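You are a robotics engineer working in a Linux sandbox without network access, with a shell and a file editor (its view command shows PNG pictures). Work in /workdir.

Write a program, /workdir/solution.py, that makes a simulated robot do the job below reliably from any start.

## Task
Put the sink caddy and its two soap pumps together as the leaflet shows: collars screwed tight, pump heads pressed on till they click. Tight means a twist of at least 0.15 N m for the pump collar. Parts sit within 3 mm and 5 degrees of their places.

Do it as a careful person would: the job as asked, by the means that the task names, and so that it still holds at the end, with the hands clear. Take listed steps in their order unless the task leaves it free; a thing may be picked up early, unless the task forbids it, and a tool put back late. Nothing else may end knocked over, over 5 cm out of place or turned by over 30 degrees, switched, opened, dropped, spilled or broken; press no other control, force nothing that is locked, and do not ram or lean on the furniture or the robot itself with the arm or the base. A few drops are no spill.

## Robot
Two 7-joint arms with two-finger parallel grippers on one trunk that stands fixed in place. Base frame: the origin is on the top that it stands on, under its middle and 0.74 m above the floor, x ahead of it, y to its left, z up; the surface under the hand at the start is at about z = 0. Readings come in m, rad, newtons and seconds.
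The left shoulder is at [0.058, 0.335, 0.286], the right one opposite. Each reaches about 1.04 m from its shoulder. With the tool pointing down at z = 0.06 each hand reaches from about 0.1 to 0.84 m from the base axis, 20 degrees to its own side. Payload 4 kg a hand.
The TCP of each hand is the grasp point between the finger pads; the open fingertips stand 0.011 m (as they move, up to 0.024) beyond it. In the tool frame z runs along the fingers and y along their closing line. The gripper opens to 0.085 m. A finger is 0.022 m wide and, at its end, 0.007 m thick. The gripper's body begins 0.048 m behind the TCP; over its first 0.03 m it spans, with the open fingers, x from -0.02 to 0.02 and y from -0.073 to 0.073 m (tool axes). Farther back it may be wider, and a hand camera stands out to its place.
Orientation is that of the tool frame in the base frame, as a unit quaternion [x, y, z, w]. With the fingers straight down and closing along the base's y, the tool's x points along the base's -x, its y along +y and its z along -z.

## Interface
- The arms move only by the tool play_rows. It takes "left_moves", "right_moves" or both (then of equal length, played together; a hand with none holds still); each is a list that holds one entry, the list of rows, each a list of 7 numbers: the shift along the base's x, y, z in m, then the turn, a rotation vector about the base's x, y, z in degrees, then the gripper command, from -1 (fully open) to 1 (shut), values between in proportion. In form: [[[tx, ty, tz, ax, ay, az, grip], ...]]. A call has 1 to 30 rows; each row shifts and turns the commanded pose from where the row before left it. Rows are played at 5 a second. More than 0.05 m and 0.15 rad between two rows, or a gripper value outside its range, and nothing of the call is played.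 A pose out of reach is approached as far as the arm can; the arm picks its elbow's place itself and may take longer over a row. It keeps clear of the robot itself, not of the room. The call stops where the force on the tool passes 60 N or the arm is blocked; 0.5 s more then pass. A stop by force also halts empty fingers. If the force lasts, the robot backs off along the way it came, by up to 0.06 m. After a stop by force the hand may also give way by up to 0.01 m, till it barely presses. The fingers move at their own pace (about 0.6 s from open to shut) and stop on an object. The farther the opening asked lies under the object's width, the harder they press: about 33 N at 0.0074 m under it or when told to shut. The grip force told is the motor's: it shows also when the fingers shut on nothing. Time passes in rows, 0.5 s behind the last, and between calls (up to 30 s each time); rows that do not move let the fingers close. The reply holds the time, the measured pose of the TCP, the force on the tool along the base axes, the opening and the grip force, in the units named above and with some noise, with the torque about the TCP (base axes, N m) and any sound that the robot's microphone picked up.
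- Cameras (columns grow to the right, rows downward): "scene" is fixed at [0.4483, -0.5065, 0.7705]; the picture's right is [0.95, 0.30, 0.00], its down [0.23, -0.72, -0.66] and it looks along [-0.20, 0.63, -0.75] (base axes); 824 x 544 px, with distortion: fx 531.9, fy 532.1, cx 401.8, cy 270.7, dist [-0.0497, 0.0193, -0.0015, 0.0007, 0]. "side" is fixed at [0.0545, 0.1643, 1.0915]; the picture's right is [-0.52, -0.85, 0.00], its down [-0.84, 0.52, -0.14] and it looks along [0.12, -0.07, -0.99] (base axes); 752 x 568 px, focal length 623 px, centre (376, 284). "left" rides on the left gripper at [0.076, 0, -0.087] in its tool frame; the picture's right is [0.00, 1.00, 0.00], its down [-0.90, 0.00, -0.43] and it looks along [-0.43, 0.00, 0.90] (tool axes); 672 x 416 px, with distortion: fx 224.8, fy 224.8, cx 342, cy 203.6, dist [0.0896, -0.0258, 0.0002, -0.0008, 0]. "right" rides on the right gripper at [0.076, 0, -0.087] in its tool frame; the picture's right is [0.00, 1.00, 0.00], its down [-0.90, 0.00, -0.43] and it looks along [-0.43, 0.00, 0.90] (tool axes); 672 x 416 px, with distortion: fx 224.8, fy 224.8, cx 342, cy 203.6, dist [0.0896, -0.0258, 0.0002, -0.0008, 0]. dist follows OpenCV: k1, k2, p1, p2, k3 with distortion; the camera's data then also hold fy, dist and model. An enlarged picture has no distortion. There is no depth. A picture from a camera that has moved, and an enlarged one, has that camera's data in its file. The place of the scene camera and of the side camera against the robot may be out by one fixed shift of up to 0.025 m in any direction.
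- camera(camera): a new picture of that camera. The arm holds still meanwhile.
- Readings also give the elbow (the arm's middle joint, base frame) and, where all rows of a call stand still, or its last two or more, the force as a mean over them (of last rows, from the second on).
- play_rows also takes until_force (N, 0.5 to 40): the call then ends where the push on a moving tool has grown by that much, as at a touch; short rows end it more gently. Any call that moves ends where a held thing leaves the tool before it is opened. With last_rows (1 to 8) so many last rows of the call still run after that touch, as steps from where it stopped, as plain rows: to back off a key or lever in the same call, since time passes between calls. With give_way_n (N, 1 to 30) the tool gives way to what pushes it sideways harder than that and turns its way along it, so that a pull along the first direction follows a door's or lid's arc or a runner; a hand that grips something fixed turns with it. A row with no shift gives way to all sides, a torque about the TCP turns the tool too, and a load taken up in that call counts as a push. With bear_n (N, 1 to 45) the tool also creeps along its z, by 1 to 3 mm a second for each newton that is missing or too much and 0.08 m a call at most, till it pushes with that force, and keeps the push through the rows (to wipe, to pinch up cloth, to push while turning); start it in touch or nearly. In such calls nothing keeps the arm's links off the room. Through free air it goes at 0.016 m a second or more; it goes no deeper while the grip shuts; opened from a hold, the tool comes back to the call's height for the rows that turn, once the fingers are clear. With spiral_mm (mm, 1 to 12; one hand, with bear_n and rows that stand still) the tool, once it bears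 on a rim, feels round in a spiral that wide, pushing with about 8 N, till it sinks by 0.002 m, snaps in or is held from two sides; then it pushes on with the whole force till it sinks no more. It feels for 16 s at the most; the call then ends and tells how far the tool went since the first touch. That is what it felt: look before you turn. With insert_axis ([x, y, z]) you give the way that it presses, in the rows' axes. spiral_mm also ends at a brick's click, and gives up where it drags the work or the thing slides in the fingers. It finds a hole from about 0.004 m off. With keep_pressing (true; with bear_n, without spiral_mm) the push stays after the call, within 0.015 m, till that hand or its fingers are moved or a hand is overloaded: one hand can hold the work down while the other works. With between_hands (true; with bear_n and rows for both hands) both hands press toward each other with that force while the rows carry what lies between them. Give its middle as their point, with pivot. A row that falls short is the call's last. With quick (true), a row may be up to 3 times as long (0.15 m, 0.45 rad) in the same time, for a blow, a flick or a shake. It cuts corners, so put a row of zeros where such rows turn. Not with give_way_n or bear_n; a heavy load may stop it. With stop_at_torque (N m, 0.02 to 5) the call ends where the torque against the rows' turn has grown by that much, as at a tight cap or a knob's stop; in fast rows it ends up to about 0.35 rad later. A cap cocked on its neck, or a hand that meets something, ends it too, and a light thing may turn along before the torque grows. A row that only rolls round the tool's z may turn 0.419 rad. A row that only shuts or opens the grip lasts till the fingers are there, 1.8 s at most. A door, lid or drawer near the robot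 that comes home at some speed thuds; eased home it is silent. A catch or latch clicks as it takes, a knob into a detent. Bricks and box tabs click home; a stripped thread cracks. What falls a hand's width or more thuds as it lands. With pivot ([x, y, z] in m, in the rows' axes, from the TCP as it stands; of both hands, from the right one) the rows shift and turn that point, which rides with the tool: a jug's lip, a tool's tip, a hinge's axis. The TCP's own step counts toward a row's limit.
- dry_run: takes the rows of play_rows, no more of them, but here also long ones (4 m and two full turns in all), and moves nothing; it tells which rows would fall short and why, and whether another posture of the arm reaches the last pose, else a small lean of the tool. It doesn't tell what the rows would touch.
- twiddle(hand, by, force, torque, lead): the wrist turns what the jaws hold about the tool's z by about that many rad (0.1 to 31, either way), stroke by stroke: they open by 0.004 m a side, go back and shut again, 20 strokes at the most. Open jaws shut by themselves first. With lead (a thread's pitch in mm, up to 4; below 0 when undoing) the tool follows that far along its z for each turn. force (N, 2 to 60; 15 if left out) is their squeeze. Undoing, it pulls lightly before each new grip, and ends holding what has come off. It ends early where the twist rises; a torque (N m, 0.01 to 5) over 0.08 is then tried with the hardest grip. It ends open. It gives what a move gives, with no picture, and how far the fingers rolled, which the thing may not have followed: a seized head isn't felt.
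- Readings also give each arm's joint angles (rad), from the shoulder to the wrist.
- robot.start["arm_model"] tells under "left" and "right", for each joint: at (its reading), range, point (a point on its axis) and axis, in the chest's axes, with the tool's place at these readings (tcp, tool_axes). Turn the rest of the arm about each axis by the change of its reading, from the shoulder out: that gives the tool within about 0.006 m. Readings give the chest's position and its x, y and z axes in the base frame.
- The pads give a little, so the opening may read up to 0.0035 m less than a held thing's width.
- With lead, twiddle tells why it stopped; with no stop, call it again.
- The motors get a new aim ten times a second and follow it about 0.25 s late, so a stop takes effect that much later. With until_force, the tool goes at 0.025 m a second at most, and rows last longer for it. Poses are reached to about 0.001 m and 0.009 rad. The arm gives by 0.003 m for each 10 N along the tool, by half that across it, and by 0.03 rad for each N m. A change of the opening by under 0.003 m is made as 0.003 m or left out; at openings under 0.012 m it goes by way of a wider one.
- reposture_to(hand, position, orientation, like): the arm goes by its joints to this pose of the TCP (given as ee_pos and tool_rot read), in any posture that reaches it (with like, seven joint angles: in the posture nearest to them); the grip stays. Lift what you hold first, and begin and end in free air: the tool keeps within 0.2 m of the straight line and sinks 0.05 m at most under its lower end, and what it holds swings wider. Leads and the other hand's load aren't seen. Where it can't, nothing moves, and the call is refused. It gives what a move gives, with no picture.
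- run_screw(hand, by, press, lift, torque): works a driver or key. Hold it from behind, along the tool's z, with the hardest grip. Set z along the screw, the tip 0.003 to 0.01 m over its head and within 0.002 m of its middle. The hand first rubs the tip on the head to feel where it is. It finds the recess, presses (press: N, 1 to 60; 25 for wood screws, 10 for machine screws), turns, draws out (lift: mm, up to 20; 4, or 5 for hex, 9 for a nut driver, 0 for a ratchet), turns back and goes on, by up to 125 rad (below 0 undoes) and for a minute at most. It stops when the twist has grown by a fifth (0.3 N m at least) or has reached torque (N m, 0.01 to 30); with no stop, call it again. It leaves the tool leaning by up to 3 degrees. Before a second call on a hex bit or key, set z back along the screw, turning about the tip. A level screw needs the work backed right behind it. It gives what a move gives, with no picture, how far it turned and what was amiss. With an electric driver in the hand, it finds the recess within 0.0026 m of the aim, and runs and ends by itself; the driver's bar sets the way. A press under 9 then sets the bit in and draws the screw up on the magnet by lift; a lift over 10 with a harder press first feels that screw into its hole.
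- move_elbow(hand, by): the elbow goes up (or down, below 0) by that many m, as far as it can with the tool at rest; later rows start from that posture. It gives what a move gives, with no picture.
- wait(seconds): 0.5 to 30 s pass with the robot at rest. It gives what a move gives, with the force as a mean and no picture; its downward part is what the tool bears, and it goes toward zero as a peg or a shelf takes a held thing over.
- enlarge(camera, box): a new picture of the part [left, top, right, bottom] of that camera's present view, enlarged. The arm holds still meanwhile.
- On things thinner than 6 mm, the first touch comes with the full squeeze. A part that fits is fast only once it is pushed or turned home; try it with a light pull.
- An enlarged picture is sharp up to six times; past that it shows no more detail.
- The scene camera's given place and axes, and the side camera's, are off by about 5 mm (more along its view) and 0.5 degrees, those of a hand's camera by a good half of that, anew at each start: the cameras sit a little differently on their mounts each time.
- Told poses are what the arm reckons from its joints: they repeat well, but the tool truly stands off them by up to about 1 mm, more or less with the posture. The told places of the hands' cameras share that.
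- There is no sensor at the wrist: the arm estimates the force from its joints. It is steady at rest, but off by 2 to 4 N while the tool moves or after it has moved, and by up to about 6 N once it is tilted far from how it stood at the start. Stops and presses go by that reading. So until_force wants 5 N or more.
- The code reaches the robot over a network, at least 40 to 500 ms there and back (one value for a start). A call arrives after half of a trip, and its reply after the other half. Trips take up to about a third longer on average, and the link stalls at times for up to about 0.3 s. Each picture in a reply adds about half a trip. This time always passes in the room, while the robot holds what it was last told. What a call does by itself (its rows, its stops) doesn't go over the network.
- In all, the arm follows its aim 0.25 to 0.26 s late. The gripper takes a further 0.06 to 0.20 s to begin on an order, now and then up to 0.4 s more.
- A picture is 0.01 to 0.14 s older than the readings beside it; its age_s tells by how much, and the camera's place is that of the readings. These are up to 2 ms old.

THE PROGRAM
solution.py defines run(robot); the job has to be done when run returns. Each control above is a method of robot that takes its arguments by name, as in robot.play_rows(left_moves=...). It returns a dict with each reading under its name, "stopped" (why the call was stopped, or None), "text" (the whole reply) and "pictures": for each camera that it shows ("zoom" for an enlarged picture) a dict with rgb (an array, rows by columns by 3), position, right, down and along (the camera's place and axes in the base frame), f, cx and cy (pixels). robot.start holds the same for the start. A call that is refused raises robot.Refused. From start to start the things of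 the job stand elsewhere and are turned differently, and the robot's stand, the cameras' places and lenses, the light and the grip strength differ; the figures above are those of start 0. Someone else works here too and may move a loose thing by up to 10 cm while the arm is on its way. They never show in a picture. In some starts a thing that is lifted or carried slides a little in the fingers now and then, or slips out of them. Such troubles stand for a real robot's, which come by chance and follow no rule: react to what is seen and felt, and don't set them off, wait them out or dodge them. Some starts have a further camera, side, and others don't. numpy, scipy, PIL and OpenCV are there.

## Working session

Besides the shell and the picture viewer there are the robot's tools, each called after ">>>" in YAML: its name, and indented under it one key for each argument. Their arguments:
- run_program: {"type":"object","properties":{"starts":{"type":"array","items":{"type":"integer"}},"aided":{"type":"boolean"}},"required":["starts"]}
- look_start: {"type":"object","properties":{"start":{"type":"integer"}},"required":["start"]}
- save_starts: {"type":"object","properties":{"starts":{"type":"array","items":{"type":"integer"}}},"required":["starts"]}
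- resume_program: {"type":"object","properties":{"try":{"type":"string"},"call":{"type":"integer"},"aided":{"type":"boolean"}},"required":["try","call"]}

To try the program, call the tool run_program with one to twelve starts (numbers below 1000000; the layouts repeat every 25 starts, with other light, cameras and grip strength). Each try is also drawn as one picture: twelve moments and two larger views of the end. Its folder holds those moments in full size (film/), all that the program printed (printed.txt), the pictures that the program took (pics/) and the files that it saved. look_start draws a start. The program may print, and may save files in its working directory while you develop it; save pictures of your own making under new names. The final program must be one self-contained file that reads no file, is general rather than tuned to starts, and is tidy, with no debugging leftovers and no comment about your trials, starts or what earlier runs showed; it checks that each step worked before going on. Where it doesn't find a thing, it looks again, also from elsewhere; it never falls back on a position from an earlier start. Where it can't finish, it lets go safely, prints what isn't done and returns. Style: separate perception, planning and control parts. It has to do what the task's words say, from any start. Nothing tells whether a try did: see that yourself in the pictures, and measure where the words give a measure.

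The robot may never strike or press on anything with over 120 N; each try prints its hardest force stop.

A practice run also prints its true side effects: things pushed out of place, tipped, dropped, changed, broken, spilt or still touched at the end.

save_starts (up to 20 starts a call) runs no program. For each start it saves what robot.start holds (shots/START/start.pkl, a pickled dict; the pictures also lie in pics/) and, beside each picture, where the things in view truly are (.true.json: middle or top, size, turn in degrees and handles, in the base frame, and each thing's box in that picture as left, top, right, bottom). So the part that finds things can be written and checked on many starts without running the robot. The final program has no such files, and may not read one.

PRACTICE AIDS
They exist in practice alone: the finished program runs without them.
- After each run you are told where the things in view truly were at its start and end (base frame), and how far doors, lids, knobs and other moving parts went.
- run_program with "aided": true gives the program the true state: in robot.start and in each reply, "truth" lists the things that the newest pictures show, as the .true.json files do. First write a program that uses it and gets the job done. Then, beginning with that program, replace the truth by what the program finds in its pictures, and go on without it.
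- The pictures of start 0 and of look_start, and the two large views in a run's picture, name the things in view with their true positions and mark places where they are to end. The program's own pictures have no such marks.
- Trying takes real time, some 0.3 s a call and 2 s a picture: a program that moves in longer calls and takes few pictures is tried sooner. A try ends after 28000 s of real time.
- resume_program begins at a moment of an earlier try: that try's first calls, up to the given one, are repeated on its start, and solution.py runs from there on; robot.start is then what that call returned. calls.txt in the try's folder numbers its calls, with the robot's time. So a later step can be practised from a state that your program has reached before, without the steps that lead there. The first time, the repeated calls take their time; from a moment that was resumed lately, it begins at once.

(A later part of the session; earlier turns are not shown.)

```bash
cd /workdir; cat src/00_head.py src/10_geometry.py src/20_shapes.py src/30_world.py
```

```text
import functools
import itertools
import math

import cv2
import numpy as np
from scipy import ndimage, optimize, spatial
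from scipy.sparse import csgraph
from scipy.spatial.transform import Rotation

STRAIGHTEST_ELBOW = 0.3
# ======================================================================================
# Geometry
# ======================================================================================

UP = np.array([0.0, 0.0, 1.0])
FINGERS_DOWN = np.diag([-1.0, 1.0, -1.0])


def turn(axis, angle):
    """Rotation matrices about one axis by one angle or by an array of angles."""
    return Rotation.from_rotvec(np.multiply.outer(angle, np.asarray(axis, float))).as_matrix()


def heading(angle):
    return np.array([math.cos(angle), math.sin(angle), 0.0])


def wrap(angle, period=2 * math.pi):
    return (angle + period / 2) % period - period / 2


def unit(v):
    return v / np.maximum(np.linalg.norm(v, axis=-1, keepdims=True), 1e-12)


class Pose:
    """A rigid transform: rotation matrix R and position p."""

    def __init__(self, p=(0.0, 0.0, 0.0), R=None):
        self.p = np.array(p, float)
        self.R = np.eye(3) if R is None else np.array(R, float)

    def __matmul__(self, other):
        return Pose(self.p + self.R @ other.p, self.R @ other.R)

    def inverse(self):
        return Pose(-self.R.T @ self.p, self.R.T)

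    def apply(self, points):
        return np.asarray(points, float) @ self.R.T + self.p

    def shifted(self, shift):
        return Pose(self.p + shift, self.R)

    def raised(self, height):
        return self.shifted(UP * height)

    def step_to(self, other):
        """The shift and the rotation vector that lead to the other pose."""
        return other.p - self.p, Rotation.from_matrix(other.R @ self.R.T).as_rotvec()

    def toward(self, other, share):
        shift, spin = self.step_to(other)
        return Pose(self.p + share * shift, Rotation.from_rotvec(share * spin).as_matrix() @ self.R)

    @property
    def yaw(self):
        return math.atan2(self.R[1, 0] - self.R[0, 1], self.R[0, 0] + self.R[1, 1])

    @property
    def lean(self):
        return math.acos(np.clip(self.R[2, 2], -1, 1))


def upright(p, yaw=0.0):
    return Pose(p, turn(UP, yaw))


def tool_axes(camera_side, pitch=0.0):
    """Fingers down with the camera toward `camera_side`; a pitch over 0 leans the wrist that way."""
    return turn(UP, camera_side + math.pi) @ FINGERS_DOWN @ turn([0, 1, 0], -pitch)


# ======================================================================================
# Arm kinematics
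# ======================================================================================

class Kinematics:
    """One arm, built from the robot's own description; works on batches of poses."""

    def __init__(self, start, side):
        model = start["arm_model"][side]
        chest = Pose(start["chest position"], np.array(start["chest axes"]).T)
        self.at = np.array(model["at"])
        self.limits = np.array(model["range"])
        self.points = chest.apply(model["point"])
        self.axes = unit(np.array(model["axis"]) @ chest.R.T)
        self.tcp = Pose(start[side + "_ee_pos"], Rotation.from_quat(start[side + "_tool_rot"]).as_matrix())
        self.shoulder = np.array([*self.points[0, :2], self.points[1, 2]])
        self.upper = np.linalg.norm(self.points[3] - self.points[1])
        self.fore = np.linalg.norm(self.points[5] - self.points[3])
        self.hand = np.linalg.norm(self.tcp.p - self.points[5])
        self.rest = self.forward(np.array([[0, 0.5, 0, 1.3, 0, math.pi - 1.8, 0]]))

    def forward(self, q):
        """Tool positions, tool axes, joint points and joint axes for rows of joint angles."""
        R, p = np.tile(np.eye(3), (len(q), 1, 1)), np.zeros((len(q), 3))
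        points, axes = [], []
        for j in range(7):
            points.append(p + R @ self.points[j])
            axes.append(R @ self.axes[j])
            R = R @ turn(self.axes[j], q[:, j] - self.at[j])
            p = points[-1] - R @ self.points[j]
        return p + R @ self.tcp.p, R @ self.tcp.R, np.stack(points, 1), np.stack(axes, 1)

    def _guess(self, p, R):
        """Joint angles of an arm without offsets whose elbow stands straight up."""
        _, rest_R, rest_points, rest_axes = (x[0] for x in self.rest)
        reach = p - R[:, :, 2] * self.hand - self.shoulder
        span = np.clip(np.linalg.norm(reach, axis=1), self.upper - self.fore + 0.02, self.upper + self.fore - 0.004)
        q = np.zeros((len(p), 7))
        ahead = rest_points[5] - self.shoulder
        azimuth = np.arctan2(reach[:, 1], reach[:, 0]) - math.atan2(ahead[1], ahead[0])
        q[:, 0] = wrap(azimuth * rest_axes[0, 2])
        q[:, 3] = np.arccos((span ** 2 - self.upper ** 2 - self.fore ** 2) / (2 * self.upper * self.fore))
        q[:, 1] = (np.arctan2(np.hypot(reach[:, 0], reach[:, 1]), reach[:, 2])
                   - np.arctan2(self.fore * np.sin(q[:, 3]), self.upper + self.fore * np.cos(q[:, 3])))
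        _, straight, _, axes = self.forward(q)
        frame = np.stack([np.cross(axes[:, 5], axes[:, 4]), axes[:, 5], axes[:, 4]], 2)
        M = frame.transpose(0, 2, 1) @ R @ straight.transpose(0, 2, 1) @ frame
        q[:, 4] = np.arctan2(M[:, 1, 2], M[:, 0, 2])
        q[:, 5] = np.arccos(np.clip(M[:, 2, 2], -1, 1))
        q[:, 6] = np.arctan2(M[:, 2, 1], -M[:, 2, 0]) * np.sign(np.sum(axes[:, 4] * axes[:, 6], 1))
        return q

    def inverse(self, p, R):
        """Elbow-up joint angles for tool poses, and their room to the joint limits (under 0: no reach)."""
        q = self._guess(p, R)
        free = [0, 1, 3, 4, 5, 6]
        for _ in range(5):
            at, axes_now, points, axes = self.forward(q)
            error = np.c_[p - at, Rotation.from_matrix(R @ axes_now.transpose(0, 2, 1)).as_rotvec()]
            J = np.concatenate([np.cross(axes, at[:, None] - points), axes], 2)[:, free]
            step = np.linalg.solve(J @ J.transpose(0, 2, 1) + 1e-5 * np.eye(6), J @ error[..., None])
            q[:, free] += np.clip(step[..., 0], -0.3, 0.3)
        q = wrap(q)
        room = np.minimum(q - self.limits[:, 0], self.limits[:, 1] - q)
        room[:, 3] = np.minimum(room[:, 3], q[:, 3] - STRAIGHTEST_ELBOW)
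        return q, np.where(np.linalg.norm(error, axis=1) < 0.002, room.min(1), -1.0)

    def solve(self, pose):
        q, room = self.inverse(pose.p[None], pose.R[None])
        return q[0], room[0]


# ======================================================================================
# Shapes of the parts and of the robot
# ======================================================================================

BALL = unit(np.array([step for step in itertools.product((-1, 0, 1), repeat=3) if any(step)], float))


def outside(*excess):
    """Signed distance to a convex solid, from the distances past each of its bounds."""
    return np.sqrt(sum(np.maximum(e, 0) ** 2 for e in excess)) + np.minimum(functools.reduce(np.maximum, excess), 0)


def stations(length, spacing):
    """Evenly spread shares of a line of this length."""
    count = max(2, round(length / spacing))
    return (np.arange(count) + 0.5) / count


class Drum:
    """A round section about the z axis, whose radius goes from `radius` at its foot to `top`."""

    def __init__(self, low, high, radius, top=None):
        self.low, self.high, self.radius, self.top = low, high, radius, top or radius
        self.taper = (self.radius - self.top) / (high - low)

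    def distance(self, p):
        radius = self.radius - self.taper * np.clip(p[..., 2] - self.low, 0, self.high - self.low)
        return outside((np.hypot(p[..., 0], p[..., 1]) - radius) / math.hypot(1, self.taper),
                       np.abs(p[..., 2] - (self.low + self.high) / 2) - (self.high - self.low) / 2)

    def ring(self, angles, share):
        radius = self.radius + share * (self.top - self.radius)
        return np.stack(np.broadcast_arrays(radius * np.cos(angles), radius * np.sin(angles),
                                            self.low + share * (self.high - self.low)), -1)

    def corners(self, count=8):
        shares = np.linspace(0, 1, 2 + int((self.high - self.low) / 0.025))
        return self.ring(np.arange(count)[:, None] * 2 * math.pi / count, shares).reshape(-1, 3)

    def hull(self):
        return self.corners(24)

    def lines(self, eye, spacing, hollow=False):
        """Points, directions and crispness along the lines that the solid can show to an eye."""
        for share, radius in ((0, self.radius), (1, self.top)):
            angles = 2 * math.pi * stations(2 * math.pi * radius, min(spacing, radius / 2))
            yield self.ring(angles, share), np.c_[-np.sin(angles), np.cos(angles), 0 * angles], 1 + hollow * share
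        grazing = (self.radius - self.taper * (eye[2] - self.low)) / max(math.hypot(*eye[:2]), 1e-9)
        if abs(grazing) < 0.98 and not hollow:
            for side in (-1, 1):
                angle = math.atan2(eye[1], eye[0]) + side * math.acos(grazing)
                yield (self.ring(angle, stations(self.high - self.low, spacing)),
                       unit(self.ring(angle, 1) - self.ring(angle, 0)), 1)


class Block:
    """A box between two opposite corners, with its edges rounded by `rounding`."""

    def __init__(self, low, high, rounding=0.0):
        self.low, self.high, self.rounding = np.array(low, float), np.array(high, float), rounding
        self.middle, self.half = (self.low + self.high) / 2, (self.high - self.low) / 2 - rounding

    def distance(self, p):
        return outside(*(np.abs(p[..., k] - self.middle[k]) - self.half[k] for k in range(3))) - self.rounding

    def hull(self):
        return (self.middle + self.half * np.sign(BALL[np.all(BALL != 0, 1), None]) + self.rounding * BALL).reshape(-1, 3)

    def corners(self):
        steps = [np.linspace(a, b, 2 + int((b - a) / 0.03)) for a, b in zip(self.low, self.high)]
        grid = np.stack(np.meshgrid(*steps), -1).reshape(-1, 3)
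        return grid[((grid == self.low) | (grid == self.high)).sum(1) >= 2]

    def lines(self, eye, spacing, hollow=False):
        for axis, along in enumerate(np.eye(3)):
            for signs in ((1, 1), (1, -1), (-1, 1), (-1, -1)):
                corner = np.insert(np.array(signs, float), axis, 0)
                core = self.middle + corner * self.half
                toward = (eye - core) * np.abs(corner)
                normal = unit(np.cross(along, toward))
                normal = normal * np.sign(normal @ corner) + toward * self.rounding / (toward @ toward)
                grazed = np.all(normal * corner >= 0)
                shares = 2 * stations(2 * self.half[axis], spacing) - 1
                points = core + self.rounding * unit(normal if grazed else corner) + np.outer(shares, along * self.half)
                yield points, along, 1 + (hollow and corner[2] > 0) if grazed or not self.rounding else 0


def turned(*profile):
    """The drums of a turned form, from (height, radius) pairs in millimetres."""
    return [Drum(a[0] / 1000, b[0] / 1000, a[1] / 1000, b[1] / 1000) for a, b in zip(profile, profile[1:]) if b[0] > a[0]]


class Shape:
    """A kind of part, standing on the origin of its own frame.

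    `pieces` gives its solids by colour and `hollows` what is cut out of them. `repeats` is how often it
    looks the same in one turn about z (0: it is round). The fingers take it across `width`, reaching
    down to one of the heights in `holds`.
    """

    def __init__(self, name, pieces, hollows=(), repeats=0, width=None, holds=()):
        self.name, self.hollows, self.repeats, self.width, self.holds = name, hollows, repeats, width, holds
        self.solids = [solid for solids in pieces.values() for solid in solids]
        self.colours = [colour for colour, solids in pieces.items() for _ in solids]
        self.hulls = [solid.hull() for solid in self.solids]
        self.corners = np.unique(np.concatenate([solid.corners() for solid in self.solids]).round(5), axis=0)
        self.height = self.corners[:, 2].max()
        self.middle = UP * self.height / 2
        self.extent = np.linalg.norm(self.corners - self.middle, axis=1).max() + 0.002

    def distance(self, p):
        return functools.reduce(np.minimum, (solid.distance(p) for solid in self.solids))

    def contains(self, p, depth=0.0002):
        inside = self.distance(p) < -depth
        for hollow in self.hollows:
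            inside[inside] = hollow.distance(p[inside] - UP * depth) > depth
        return inside

    def turns(self, count=24):
        """The turns about z that leave the part looking the same."""
        return np.arange(self.repeats or count) * 2 * math.pi / (self.repeats or count)


def bottle(colour):
    body = Block((-0.0261, -0.0261, 0), (0.0261, 0.0261, 0.086), 0.0045)
    return Shape(colour + " bottle", {colour: [body, *turned((86, 12), (92, 12), (93, 13.1), (103, 13.1), (104, 12))]},
                 turned((70, 9.7), (104, 9.7)), repeats=4, width=0.052, holds=(0.060, 0.048))


POCKET = 0.076
CADDY = Shape("caddy", {"grey": [Block((-0.116, -0.04, 0), (0.116, 0.04, 0.036), 0.004)]},
              [Block((x - 0.027, -0.027, 0.008), (x + 0.027, 0.027, 0.036)) for x in (-POCKET, POCKET)]
              + turned((8, 27), (36, 27)), repeats=2, width=0.08, holds=(0.008,))
AMBER_BOTTLE = bottle("amber")
GREEN_BOTTLE = bottle("green")
BARREL = Shape("barrel", {"white": turned((0, 2.5), (50, 2.5), (55, 9), (95.5, 9), (95.5, 12.5), (97, 12.5), (97, 9), (107.3, 9))},
               turned((64, 6.6), (107.3, 6.6)), width=0.018, holds=(0.099,))
SPRING = Shape("spring", {"steel": turned((0, 5.8), (25.5, 5.8))}, turned((0, 5), (25.5, 5)), width=0.012, holds=(0.014,))
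PLUNGER = Shape("plunger", {"white": turned((0, 6.2), (11.8, 6.2)), "black": turned((11.8, 4), (53.4, 4), (54.3, 3.1))},
                width=0.008, holds=(0.039,))
COLLAR = Shape("collar", {"black": turned((0, 16.6), (16, 16.6), (16, 16.2), (26.3, 16.2), (30, 14))},
               turned((0, 14), (28, 14), (28, 4.65), (30, 4.65)), width=0.033, holds=(0.008,))
HEAD = Shape("head", {"black": [*turned((0, 11), (11.5, 11), (15.6, 13), (22, 13), (23.7, 11.55)),
                                Block((0.008, -0.0039, 0.0154), (0.04, 0.0039, 0.0222), 0.0012)]},
             turned((0, 4.2), (11, 4.2)), repeats=1, width=0.026, holds=(0.004,))
CUP = Shape("cup", {"mirror": turned((0, 26), (47.6, 26))}, turned((2, 24.2), (47.6, 24.2)), width=0.052, holds=(0.032,))
BRUSH = Shape("brush", {"straw": turned((0, 21.4), (28, 18.6)),
                        "wood": turned((28, 21), (37.2, 21), (43.8, 10.8), (56.2, 10.8), (63.3, 16.5), (72.5, 16.5), (80, 12))},
              width=0.0325, holds=(0.058,))
STAND = Shape("stand", {"wood": [Block((-0.09, -0.03, 0), (0.09, 0.03, 0.01)), Block((0, -0.023, 0), (0.09, 0.023, 0.076)),
                                 Block((-0.085, -0.02, 0), (0, 0.02, 0.024))]}, repeats=1)

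WIDEST_OPENING = 0.085
FINGERTIP_BALLS = 10
PAD_EDGES = np.array([
    [(11, 49.0, -25.5), (11, 49.0, 4.5)], [(11, 44.0, -25.5), (11, 44.0, 4.5)], [(11, 42.5, -25.5), (11, 42.5, 4.5)],
    [(-11, 42.5, -23.0), (-11, 42.5, 4.5)], [(-5, 42.5, 11.0), (5, 42.5, 11.0)], [(10, 42.5, -26.5), (-2, 42.5, -26.5)],
    [(11, 44.2, -26.5), (11, 48.6, -26.5)], [(11, 43.0, 7.45), (11, 48.0, 7.45)]]) / 1000


def fingertip(opening):
    """How far the fingertips stand beyond the TCP at this opening."""
    return 0.0244 - 0.057 * (1 - math.sqrt(1 - ((opening / 2 - 0.006) / 0.057) ** 2))


def hand_balls(opening):
    """Balls (x, y, z, radius, least gap) in the tool frame that cover the hand, the fingertips first."""
    tip, y = fingertip(opening), opening / 2
    elbow = (0.060 + 0.08 * opening, -0.063 - 0.34 * opening)
    ends, balls = [], [(0, 0, -0.069, 0.02, 0.003), (0, 0, -0.115, 0.04, 0.006), (0.08, 0, -0.099, 0.024, 0.006),
                       (0.05, 0, -0.11, 0.02, 0.006), (-0.046, 0, -0.105, 0.024, 0.004)]
    balls += [(0, 0, z, 0.045, 0.008) for z in (-0.15, -0.19, -0.23, -0.27)]
    for side in (-1, 1):
        ends += [(x, side * (y + 0.0035), tip - 0.0035, 0.0035, 0.0007) for x in (-0.0075, 0, 0.0075)]
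        balls += [(0, side * 0.025, -0.08, 0.02, 0.003), (0.06, side * 0.025, -0.153, 0.026, 0.006)]
        for x in (-1, 1):
            ends += [(x * 0.005, side * (y + 0.007), tip - 0.013, 0.007, 0.001)]
            balls += [(x * 0.005, side * (y + 0.007), tip - back, 0.007, 0.001) for back in (0.023, 0.033)]
            balls += [(x * 0.01, side * (y + 0.02), tip - 0.046, 0.012, 0.002),
                      (x * 0.008, side * (y / 2 + 0.01), -0.045, 0.012, 0.002),
                      (x * 0.008, side * (y + 0.02 + elbow[0]) / 2, (tip - 0.046 + elbow[1]) / 2, 0.012, 0.002),
                      (x * 0.008, side * (elbow[0] - 0.003), elbow[1], 0.012, 0.002)]
    return np.array(ends + balls)


def rod_distance(p, a, b):
    """Distance to the line from a to b."""
    a, along = np.asarray(a, float), np.subtract(b, a)
    share = np.clip((p - a) @ along / (along @ along), 0, 1)
    return np.linalg.norm(p - a - share[..., None] * along, axis=-1)


TRUNK = Shape("trunk", {"grey": [Drum(0, 0.085, 0.05), Block((-0.115, -0.03, 0.08), (0.07, 0.03, 0.13))]})
MAST = ((0, 0, 0.1), (-0.215, 0, 1.0), 0.018)
LINK_RADIUS = 0.047


# ======================================================================================
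# What is known of the room
# ======================================================================================

class Part:
    """One thing on the table. `pose` is None while its place is unknown or a hand holds it."""

    def __init__(self, shape, pose=None):
        self.shape, self.pose = shape, pose
        self.fitted = False

    @property
    def middle(self):
        return self.pose.apply(self.shape.middle)

    def distance(self, points):
        return self.shape.distance((points - self.pose.p) @ self.pose.R)


class World:
    """The parts, the robot's fixed body and a map of whatever else stands around."""

    def __init__(self, shoulders, room):
        self.shoulders, self.room = shoulders, room
        self.parts = []

    def of_shape(self, shape):
        return [part for part in self.parts if part.shape is shape]

    def robot_distance(self, points):
        distances = [TRUNK.distance(points), rod_distance(points, *MAST[:2]) - MAST[2]]
        for shoulder in self.shoulders:
            distances.append(rod_distance(points, shoulder * [1, 1, 0], shoulder) - LINK_RADIUS)
            distances.append(np.linalg.norm(points - shoulder, axis=-1) - 0.075)
        return np.minimum.reduce(distances)

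    def part_distance(self, points, ignore=(), within=0.08):
        """Distance to the nearest part; exact where it is under `within`."""
        nearest = np.full(points.shape[:-1], within)
        low = np.flatnonzero(points[..., 2] < 0.2 + within)
        flat, near_table = nearest.reshape(-1), points.reshape(-1, 3)[low]
        for part in self.parts:
            if part.pose is None or part in ignore:
                continue
            offset = near_table - part.middle
            close = np.einsum("ij,ij->i", offset, offset) < (part.shape.extent + within) ** 2
            flat[low[close]] = np.minimum(flat[low[close]], part.distance(near_table[close]))
        return nearest

    def distance(self, points, ignore=()):
        """Distance to the nearest obstacle other than the table, less a margin for what is known roughly."""
        return np.minimum.reduce([self.part_distance(points, ignore), self.robot_distance(points) - 0.006,
                                  self.room.distance(points) - 0.004])
```

```bash
cd /workdir; cat src/40_pictures.py src/45_matching.py src/50_eyes.py
```

```text
# ======================================================================================
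# Perception: pictures and the map of the room
# ======================================================================================

class Picture:
    """A picture with its camera, whose told place is put right by `correction`."""

    def __init__(self, data, correction=Pose()):
        self.rgb = data["rgb"]
        self.size = np.array(self.rgb.shape[1::-1])
        axes = Rotation.from_matrix(np.array([data["right"], data["down"], data["along"]]).T).as_matrix()
        self.camera = correction @ Pose(data["position"], axes)
        self.focal = np.array([data["f"], data.get("fy", data["f"])])
        self.centre = np.array([data["cx"], data["cy"]]) - 0.5
        self.distortion = np.array(data.get("dist", [0.0] * 5))
        self.hidden = np.zeros(self.rgb.shape[:2], bool)

    def project(self, points, camera=None):
        """Pixel of each point; far outside the picture for points that the lens cannot see."""
        camera = camera or self.camera
        local = (points - camera.p) @ camera.R
        depth = np.maximum(local[..., 2], 1e-3)
        x, y = local[..., 0] / depth, local[..., 1] / depth
        if not self.distortion.any():
            return np.where((local[..., 2] > 1e-3)[..., None], np.stack([x, y], -1) * self.focal + self.centre, -1e4)
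        r2 = np.minimum(x * x + y * y, 4.0)
        k1, k2, p1, p2, k3 = self.distortion
        radial = 1 + r2 * (k1 + r2 * (k2 + r2 * k3))
        bent = np.stack([x * radial + 2 * p1 * x * y + p2 * (r2 + 2 * x * x),
                         y * radial + 2 * p2 * x * y + p1 * (r2 + 2 * y * y)], -1)
        return np.where((r2 < 3.2)[..., None], bent * self.focal + self.centre, -1e4)

    def on_plane(self, pixels, height=0.0):
        """Where the rays through these pixels meet a level plane."""
        lens = np.array([[self.focal[0], 0, self.centre[0]], [0, self.focal[1], self.centre[1]], [0, 0, 1]])
        flat = cv2.undistortPoints(np.array(pixels, float).reshape(-1, 1, 2), lens, self.distortion)[:, 0]
        rays = np.c_[flat, np.ones(len(flat))] @ self.camera.R.T
        return self.camera.p + rays * ((height - self.camera.p[2]) / np.minimum(rays[:, 2], -0.02))[:, None]

    def pixels_per_metre(self, points):
        return self.focal[0] / np.maximum((points - self.camera.p) @ self.camera.R[:, 2], 0.02)

    def inside(self, pixels, border=1):
        return np.all((pixels >= border) & (pixels <= self.size - 1 - border), -1)

    def lookup(self, image, pixels):
        """The image's value at each pixel, and zero outside it."""
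        x, y = np.moveaxis(np.clip(np.rint(pixels), 0, self.size - 1).astype(int), -1, 0)
        inside = self.inside(pixels, 0)
        return np.where(inside if image.ndim == 2 else inside[..., None], image[y, x], image.dtype.type(0))

    def covered_by(self, solids):
        """The pixels that these convex solids, each given by its corners, cover."""
        mask = np.zeros(self.rgb.shape[:2], np.uint8)
        for corners in solids:
            pixels = self.project(corners)
            pixels = pixels[pixels[:, 0] > -9e3]
            if len(pixels) > 2:
                cv2.fillConvexPoly(mask, cv2.convexHull(np.rint(pixels).astype(np.int32)), 1)
        return mask.astype(bool)

    def smooth(self):
        return cv2.GaussianBlur(self.rgb.astype(np.float32), (0, 0), 0.8)

    def colours(self, blur=0.8):
        """Log brightness, red against blue, and green against both."""
        red, green, blue = np.moveaxis(np.log(cv2.GaussianBlur(self.rgb.astype(np.float32), (0, 0), blur) + 4), -1, 0)
        return np.dstack([(red + green + blue) / 3, red - blue, green - (red + blue) / 2])


class Palette:
    """How the table looks to one camera; all other colours are judged against it."""

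    def __init__(self, picture):
        ground = np.array([heading(a) * r for a in np.linspace(-1.6, 1.6, 120) for r in np.linspace(0.1, 0.7, 40)])
        pixels = picture.project(ground)
        pixels = pixels[picture.inside(pixels) & ~picture.lookup(picture.hidden, pixels)]
        samples = picture.lookup(picture.colours(1.5), pixels)
        if len(samples) < 200:
            samples = picture.colours(1.5)[::4, ::4].reshape(-1, 3)
        warmth = self.warmth(samples)
        counts, bins = np.histogram(warmth, np.arange(0.46, 1.0, 0.02))
        usual = bins[ndimage.gaussian_filter1d(counts.astype(float), 2).argmax()] + 0.01
        table = samples[np.abs(warmth - usual) < 0.07]
        self.table = np.median(table, 0) if len(table) else np.array([4.7, 0.6, 0.08])

    @staticmethod
    def warmth(colours):
        """Red against blue, less the part of it that comes with shade."""
        return colours[..., 1] + 0.2 * (colours[..., 0] - 4.7)

    def like_table(self, colours):
        warmer = self.warmth(colours) - self.warmth(self.table)
        return (warmer > -0.13) & (warmer < 0.2) & (np.abs(colours[..., 2] - self.table[2]) < 0.07)


def disc(radius):
    return cv2.getStructuringElement(cv2.MORPH_ELLIPSE, (2 * radius + 1,) * 2)


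def grown(mask, radius):
    """The mask widened by so many pixels, or narrowed for a radius under 0."""
    return (cv2.dilate if radius > 0 else cv2.erode)(mask.astype(np.uint8), disc(abs(radius))).astype(bool)


def large_patches(mask, least):
    _, labels, stats, _ = cv2.connectedComponentsWithStats(mask.astype(np.uint8), connectivity=4)
    return mask & (stats[:, cv2.CC_STAT_AREA] >= least)[labels]


class Room:
    """The table's extent, the wall behind it and a height map of the things that are no parts."""

    CELL = 0.01
    ORIGIN = np.array([-0.7, -1.25, 0.0])
    LEVELS = np.arange(0.01, 0.28, 0.02)

    def __init__(self):
        self.ground = self.ORIGIN + np.moveaxis(np.mgrid[:170, :250, :1], 0, -1)[:, :, 0] * self.CELL
        self.votes = np.zeros((2, *self.ground.shape[:2]))
        self.views = []
        self.table = self.bare = self.hull = np.zeros(self.ground.shape[:2], bool)
        self.wall = (heading(0), 0.7)
        self.heights = self.field = None

    def add(self, picture, palette, exact=True):
        """Takes in which pixels of a wide picture show the bare table."""
        bare = large_patches(grown(grown(palette.like_table(picture.colours()) & ~picture.hidden, -1), 1), 500)
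        if exact:
            self.views.append((picture, bare))
        pixels = picture.project(self.ground)
        self.votes += [picture.lookup(bare, pixels), picture.lookup(~bare & ~picture.hidden, pixels)]
        self.outline_table()

    def outline_table(self):
        """The table is the largest patch of its colour; the wall runs along its far long side."""
        seen = grown(grown(self.votes[0] > 0.5 * self.votes[1], -2), 2)
        labels, count = ndimage.label(grown(seen, 3))
        if not count:
            return
        self.bare = seen & (labels == 1 + np.argmax(np.bincount(labels.ravel())[1:]))
        cells = np.argwhere(self.bare)[:, ::-1].astype(np.int32)
        self.hull = cv2.fillConvexPoly(np.zeros(seen.shape, np.uint8), cv2.convexHull(cells), 1).astype(bool)
        corners = cv2.boxPoints(cv2.minAreaRect(cells))
        self.table = cv2.fillConvexPoly(np.zeros(seen.shape, np.uint8), np.rint(corners).astype(np.int32), 1) > 0
        across = unit(np.r_[min(np.diff(corners[:3, ::-1], axis=0), key=np.linalg.norm), 0])
        across = across * np.sign(across[0])
        self.wall = (across, (self.ground[self.bare] @ across).max())

    def at(self, cells, points):
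        """The value of a map under each point."""
        index = np.rint((points[..., :2] - self.ORIGIN[:2]) / self.CELL).astype(int)
        index = np.clip(index, 0, np.array(cells.shape[:2]) - 1)
        return cells[index[..., 0], index[..., 1]]

    def carve(self, known):
        """Whatever hides the table in every view, and is none of the known solids, is an obstacle."""
        columns = self.ground[self.table]
        standing = np.ones(len(columns), bool)
        heights = np.zeros(len(columns))
        masks = [(picture, bare, ~grown(bare | picture.hidden | picture.covered_by(known), 3))
                 for picture, bare in self.views]
        for level in self.LEVELS:
            points = columns[standing] + UP * level
            clear, foreign = np.zeros((2, len(points)), bool)
            for picture, bare, strange in masks:
                pixels = picture.project(points)
                clear |= picture.lookup(bare, pixels)
                foreign |= picture.lookup(strange, pixels)
            standing[standing] = ~clear & (foreign | (level > 0.04))
            heights[standing] = level + 0.01
        self.heights = np.zeros(self.table.shape)
        self.heights[self.table] = heights
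        solid = self.heights[..., None] > np.arange(0.005, 0.4, self.CELL)
        self.field = ndimage.distance_transform_edt(~solid, self.CELL).astype(np.float32) - self.CELL / 2

    def distance(self, points):
        """Distance to the wall or a mapped obstacle; until the map is made, anything low may be one."""
        to_wall = self.wall[1] - points @ self.wall[0]
        if self.field is None:
            return np.minimum(to_wall, points[..., 2] - self.LEVELS[-1])
        index = np.moveaxis((points - self.ORIGIN) / self.CELL - [0, 0, 0.5], -1, 0)
        return np.minimum(to_wall, ndimage.map_coordinates(self.field, index, order=1, mode="nearest"))


# ======================================================================================
# Perception: matching shapes to pictures
# ======================================================================================

SIGHT_STEPS = np.cumsum(np.geomspace(0.0005, 0.004, 64))


class Outline:
    """The lines of a shape that a camera sees when the shape stands at `pose`, in the shape's own frame.

    `crisp` marks the lines that show in any light: those against the background and the rims of hollows.
    `inward` is the side of each background line on which the shape lies, and 0 for the other lines.
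    """

    def __init__(self, shape, pose, picture, others=(), spacing=None):
        eye = pose.inverse().apply(picture.camera.p)
        spacing = spacing or max(shape.extent / 14, 4 / picture.pixels_per_metre(pose.apply(shape.middle)))
        lines = [line for solid in shape.solids for line in solid.lines(eye, spacing)]
        lines += [line for hollow in shape.hollows for line in hollow.lines(eye, spacing, hollow=True)]
        table = np.concatenate([np.c_[p, np.broadcast_to(t, p.shape), np.full(len(p), c)] for p, t, c in lines])
        table = table[np.unique(table[:, :3].round(5), axis=0, return_index=True)[1]]
        pixels = picture.project(pose.apply(table[:, :3]))
        table = table[(table[:, 6] > 0) & picture.inside(pixels, 3) & ~picture.lookup(picture.hidden, pixels)]
        rays = table[:, None, :3] + unit(eye - table[:, :3])[:, None] * SIGHT_STEPS[:, None]
        blocked = shape.contains(rays).any(1)
        for other in others:
            blocked[~blocked] = other.shape.contains((other.pose.inverse() @ pose).apply(rays[~blocked]), 0.001).any(1)
        self.points, self.tangents = table[~blocked, :3], table[~blocked, 3:6]
        pixels, normals = self.in_picture(pose, picture)
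        self.region = picture.covered_by([pose.apply(hull) for hull in shape.hulls])
        reach = 1.5 + 0.0012 * picture.pixels_per_metre(pose.apply(shape.middle))
        self.inward = (picture.lookup(self.region, pixels + reach * normals).astype(int)
                       - picture.lookup(self.region, pixels - reach * normals))
        self.crisp = (self.inward != 0) | (table[~blocked, 6] > 1)

    def in_picture(self, pose, picture):
        """Each point's pixel and the normal of its line there."""
        pixels = picture.project(pose.apply(self.points))
        along = unit(picture.project(pose.apply(self.points + 1e-4 * self.tangents)) - pixels)
        return pixels, along[:, ::-1] * [1, -1]


class PadOutline(Outline):
    """The edges of the two finger pads of the open hand, in the tool frame."""

    def __init__(self, shape, pose, picture, others=(), spacing=0.0012):
        ends = np.concatenate([PAD_EDGES, PAD_EDGES * [1, -1, 1]])
        table = np.array([[*(a + share * (b - a)), *unit(b - a)]
                          for a, b in ends for share in stations(np.linalg.norm(b - a), spacing)])
        table = table[picture.inside(picture.project(pose.apply(table[:, :3])), 3)]
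        self.points, self.tangents, self.crisp = table[:, :3], table[:, 3:], np.ones(len(table), bool)


def clarity_of(across, along, brightness):
    """How much a change of colour across a line, against that along it, looks like an edge, from 0 to 1."""
    contrast = (across / (1.2 + 0.012 * brightness)) ** 2
    return contrast / (1 + contrast) * across ** 2 / (across ** 2 + 4 * along ** 2 + 1e-6)


@functools.lru_cache(maxsize=3)
def edge_maps(picture, tolerance):
    """For eight directions, how clear an edge lies within so many pixels of each pixel."""
    dx, dy = (cv2.Sobel(picture.smooth, -1, k, 1 - k, scale=1 / 8) for k in (1, 0))
    xx, xy, yy = (cv2.blur((a * b).sum(-1), (2, 2), anchor=(0, 0)) for a, b in ((dx, dx), (dx, dy), (dy, dy)))
    brightness, maps = picture.smooth.mean(-1), []
    for angle in np.arange(8) * math.pi / 8:
        across = np.maximum(xx * math.cos(angle) ** 2 + xy * math.sin(2 * angle) + yy * math.sin(angle) ** 2, 0)
        clarity = clarity_of(np.sqrt(across), np.sqrt(np.maximum(xx + yy - across, 0)), 2 * brightness) * ~picture.hidden
        maps.append(cv2.GaussianBlur(cv2.dilate(clarity, disc(max(1, tolerance - 1))), (0, 0), tolerance / 2))
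    return np.array(maps)


def edge_scores(picture, lines, pose, R, p, tolerance):
    """How well the outline, taken at `pose`, meets edges when it is put at each of the poses (R, p)."""
    normals = lines.in_picture(pose, picture)[1][lines.crisp]
    bins = np.rint(np.arctan2(normals[:, 1], normals[:, 0]) * 8 / math.pi).astype(int) % 8
    maps = edge_maps(picture, int(np.clip(tolerance * picture.pixels_per_metre(pose.p), 1, 12) + 0.5))
    scores = np.zeros(len(p))
    for rows in np.array_split(np.arange(len(p)), 1 + len(p) // 1500):
        pixels = picture.project(lines.points[lines.crisp] @ R[rows].transpose(0, 2, 1) + p[rows, None])
        x, y = np.moveaxis(np.clip(pixels + 0.5, 0, picture.size - 1).astype(int), -1, 0)
        scores[rows] = np.sum(maps[bins, y, x] * picture.inside(pixels), 1) / (len(bins) + 3)
    return scores


def nearest_edges(picture, pixels, normals, window):
    """How far along each normal the likeliest edge lies, and how clear it is, from 0 to 1."""
    step = max(0.7, window / 10)
    offsets = np.arange(-math.ceil(window / step) - 2, math.ceil(window / step) + 3) * step
    grid = pixels[:, None, None] + normals[:, None, None] * offsets[:, None] \
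        + (normals[:, ::-1] * [1, -1])[:, None, None] * np.linspace(-3, 3, 4)[:, None, None]
    strips = cv2.remap(picture.smooth, grid.reshape(len(pixels), -1, 2).astype(np.float32), None, cv2.INTER_LINEAR,
                       borderMode=cv2.BORDER_REPLICATE).reshape(len(pixels), 4, -1, 3)
    profile = strips.mean(1)
    across = np.linalg.norm(profile[:, 2:] - profile[:, :-2], axis=-1) / (2 * step)
    along = np.linalg.norm(strips[:, 2:].mean(1) - strips[:, :2].mean(1), axis=-1)[:, 1:-1] / 4
    clarity = clarity_of(across, along, profile[:, 1:-1].mean(-1))
    peaks = (across[:, 1:-1] >= across[:, :-2]) & (across[:, 1:-1] > across[:, 2:])
    merit = peaks * (clarity * across ** 0.25)[:, 1:-1] * np.exp(-(offsets[2:-2] / window) ** 2)
    rows, best = np.arange(len(pixels)), merit.argmax(1) + 1
    before, at, after = (across[rows, best + k] for k in (-1, 0, 1))
    between = np.clip((before - after) / np.minimum(2 * (before + after - 2 * at), -1e-6), -0.5, 0.5)
    return offsets[best + 1] + between * step, clarity[rows, best] * (merit.max(1) > 0)


class Belief:
    """Where a part is expected, and how far it may be off: `shift` along and `spin` about the axes of `frame`."""

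    def __init__(self, pose, frame, shift, spin):
        self.pose, self.frame, self.spread = pose, frame, np.r_[shift, np.radians(spin)]

    def moved(self, change):
        """The pose after a change (shift, rotation vector) within the frame."""
        return self.frame @ Pose(change[:3], Rotation.from_rotvec(change[3:]).as_matrix()) @ self.frame.inverse() @ self.pose

    def spread_of_poses(self, shift_step, spin_step):
        """Changes at even steps over all that is likely, with the poses (R, p) that they give."""
        steps = np.repeat([shift_step, spin_step], 3)
        counts = np.floor(2.5 * self.spread / steps + 0.3)
        changes = np.stack(np.meshgrid(*(np.arange(-n, n + 1) for n in counts)), -1).reshape(-1, 6) * steps
        changes = changes[np.sum((changes / self.spread) ** 2, 1) < 9]
        turns, local = Rotation.from_rotvec(changes[:, 3:]).as_matrix(), self.frame.inverse() @ self.pose
        return changes, self.frame.R @ turns @ local.R, self.frame.apply(turns @ local.p + changes[:, :3])


class Match:
    """A shape fitted to the edges in some pictures; `support` is the share of its crisp lines that show."""

    def __init__(self, shape, belief, pictures, others=(), window=0.002, change=np.zeros(6), outline=Outline):
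        self.shape, self.change, self.support = shape, np.array(change, float), 0.0
        self.pose, self.error = belief.moved(self.change), belief.spread
        for stage, share in enumerate((1, 0.7, 0.5, 0.35, 0.25, 0.2)):
            if stage % 3 == 0:
                self.views = [(picture, outline(shape, self.pose, picture, others)) for picture in pictures]
                self.views = [(picture, lines) for picture, lines in self.views if len(lines.points) > 8]
            if not self.views:
                return
            self.improve(belief, window * share)
        self.support = self.agreement()

    def improve(self, belief, window):
        nudged = [belief.moved(self.change + 1e-5 * axis) for axis in np.eye(6)]
        slopes, misses, weights, scales = [], [], [], []
        for picture, lines in self.views:
            pixels, normals = lines.in_picture(self.pose, picture)
            density = picture.pixels_per_metre(self.pose.apply(lines.points.mean(0)))
            reach = max(2.0, window * density)
            miss, clarity = nearest_edges(picture, pixels, normals, reach)
            moves = np.stack([picture.project(pose.apply(lines.points)) - pixels for pose in nudged], 1)
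            slopes.append(np.sum(moves * normals[:, None], -1) / 1e-5)
            misses.append(miss)
            weights.append(clarity * np.where(lines.crisp, 1, 0.3) * 25 / len(miss) / (0.3 + reach / 10) ** 2)
            scales.append(np.full(len(miss), reach / 3))
        slopes, misses, weights, scales = map(np.concatenate, (slopes, misses, weights, scales))
        prior, step = np.diag(belief.spread ** -2.0), np.zeros(6)
        for _ in range(5):
            weighted = slopes.T * (weights / (1 + ((misses - slopes @ step) / scales) ** 2) ** 2)
            covariance = np.linalg.inv(weighted @ slopes + prior)
            step = covariance @ (weighted @ misses - prior @ self.change)
        self.change = self.change + step
        self.pose, self.error = belief.moved(self.change), np.sqrt(np.diag(covariance))

    def agreement(self):
        shown = []
        for picture, lines in self.views:
            pixels, normals = lines.in_picture(self.pose, picture)
            tolerance = 0.8 + 0.0002 * picture.pixels_per_metre(self.pose.apply(lines.points.mean(0)))
            miss, clarity = nearest_edges(picture, pixels, normals, 2 * tolerance)
            shown.append((clarity * np.exp(-(miss / tolerance) ** 4))[lines.crisp])
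        shown = np.concatenate(shown)
        return shown.sum() / (len(shown) + 3)


def best_match(shape, belief, pictures, others=(), tolerance=0.001, outline=Outline, tries=4):
    """The best fit of the shape among the poses that the belief allows."""
    changes, R, p = belief.spread_of_poses(1.2 * tolerance, 1.5 * tolerance / shape.extent)
    scores = -0.01 * np.sum((changes / belief.spread) ** 2, 1)
    for picture in pictures:
        lines = outline(shape, belief.pose, picture, others)
        scores += edge_scores(picture, lines, belief.pose, R, p, tolerance) / len(pictures)
    matches = []
    for _ in range(tries):
        best = scores.argmax()
        if matches and scores[best] < 0.75 * top:
            break
        top = top if matches else scores[best]
        matches.append(Match(shape, belief, pictures, others, 1.5 * tolerance, changes[best], outline))
        apart = np.linalg.norm((changes - changes[best]) * np.repeat([1, shape.extent], 3), axis=1)
        scores[apart < 3 * tolerance] = -1
    return max(matches, key=lambda match: match.support - 0.01 * np.sum((match.change / belief.spread) ** 2))


# ======================================================================================
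# Perception: taking pictures
# ======================================================================================

class Eyes:
    """Takes pictures with the hand cameras and marks where the robot itself is in the way."""

    def __init__(self, robot, arms, world):
        self.robot, self.arms, self.world = robot, arms, world
        self.mounts = {arm.side: Pose() for arm in arms}
        self.lenses, self.palettes = {}, {}
        start = robot.start["pictures"]
        for arm in arms:
            picture = self.develop(start[arm.side], arm)
            self.lenses[arm.side] = (picture, arm.pose.inverse() @ picture.camera)
            self.palettes[arm.side] = Palette(picture)
            world.room.add(picture, self.palettes[arm.side])
        for name in set(start) - set(self.mounts):
            picture = self.develop(start[name])
            world.room.add(picture, Palette(picture), exact=False)

    def robot_solids(self, without_hand=None):
        """Corner points of convex solids that together cover the robot."""
        balls = [(np.add(MAST[0], s * np.subtract(MAST[1], MAST[0])), MAST[2] + 0.01) for s in np.linspace(0, 1, 30)]
        for arm in self.arms:
            shoulder = arm.kinematics.shoulder
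            balls += [(shoulder * [1, 1, s], LINK_RADIUS + 0.008) for s in np.linspace(0.1, 1, 8)] + [(shoulder, 0.08)]
            centres, radii, _ = Planner.body(arm, arm.joints[None], arm.opening)
            own = arm is without_hand
            balls += [(c, r + (0.002 if own else 0.008)) for c, r in zip(centres[0], radii)
                      if not own or r > 0.05 or (r < 0.021 and (c - arm.pose.p) @ arm.pose.R[:, 0] < 0.02)]
        return [centre + radius * BALL for centre, radius in balls] + [solid.corners() for solid in TRUNK.solids]

    def develop(self, data, arm=None):
        picture = Picture(data, arm.pose @ self.mounts[arm.side] @ arm.pose.inverse() if arm else Pose())
        picture.hidden = grown(picture.covered_by(self.robot_solids(arm)), 3)
        return picture

    def wide(self, arm):
        return self.develop(self.robot.camera(camera=arm.side)["pictures"][arm.side], arm)

    def where(self, arm, points, tool=None):
        """Pixels of points in the wide picture that the hand's camera would take from this tool pose."""
        lens, camera = self.lenses[arm.side]
        return lens.project(points, (tool or arm.pose) @ camera)

    def close(self, arm, points, margin=0.01):
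        """An enlarged picture that takes in these points with a margin in metres, or None if out of view."""
        lens, _ = self.lenses[arm.side]
        pixels = self.where(arm, (np.reshape(points, (-1, 1, 3)) + margin * BALL).reshape(-1, 3))
        pixels = pixels[pixels[:, 0] > -9e3]
        if not len(pixels) or not lens.inside(pixels.mean(0), 4):
            return None
        low, high = np.maximum(pixels.min(0), 0), np.minimum(pixels.max(0), lens.size)
        half = lens.size / 2 * np.clip(((high - low) / lens.size).max(), 1 / 7, 1)
        middle = np.clip((low + high) / 2, half, lens.size - half)
        box = np.rint(np.r_[middle - half, middle + half]).astype(int).tolist()
        return self.develop(self.robot.enlarge(camera=arm.side, box=box)["pictures"]["zoom"], arm)
```

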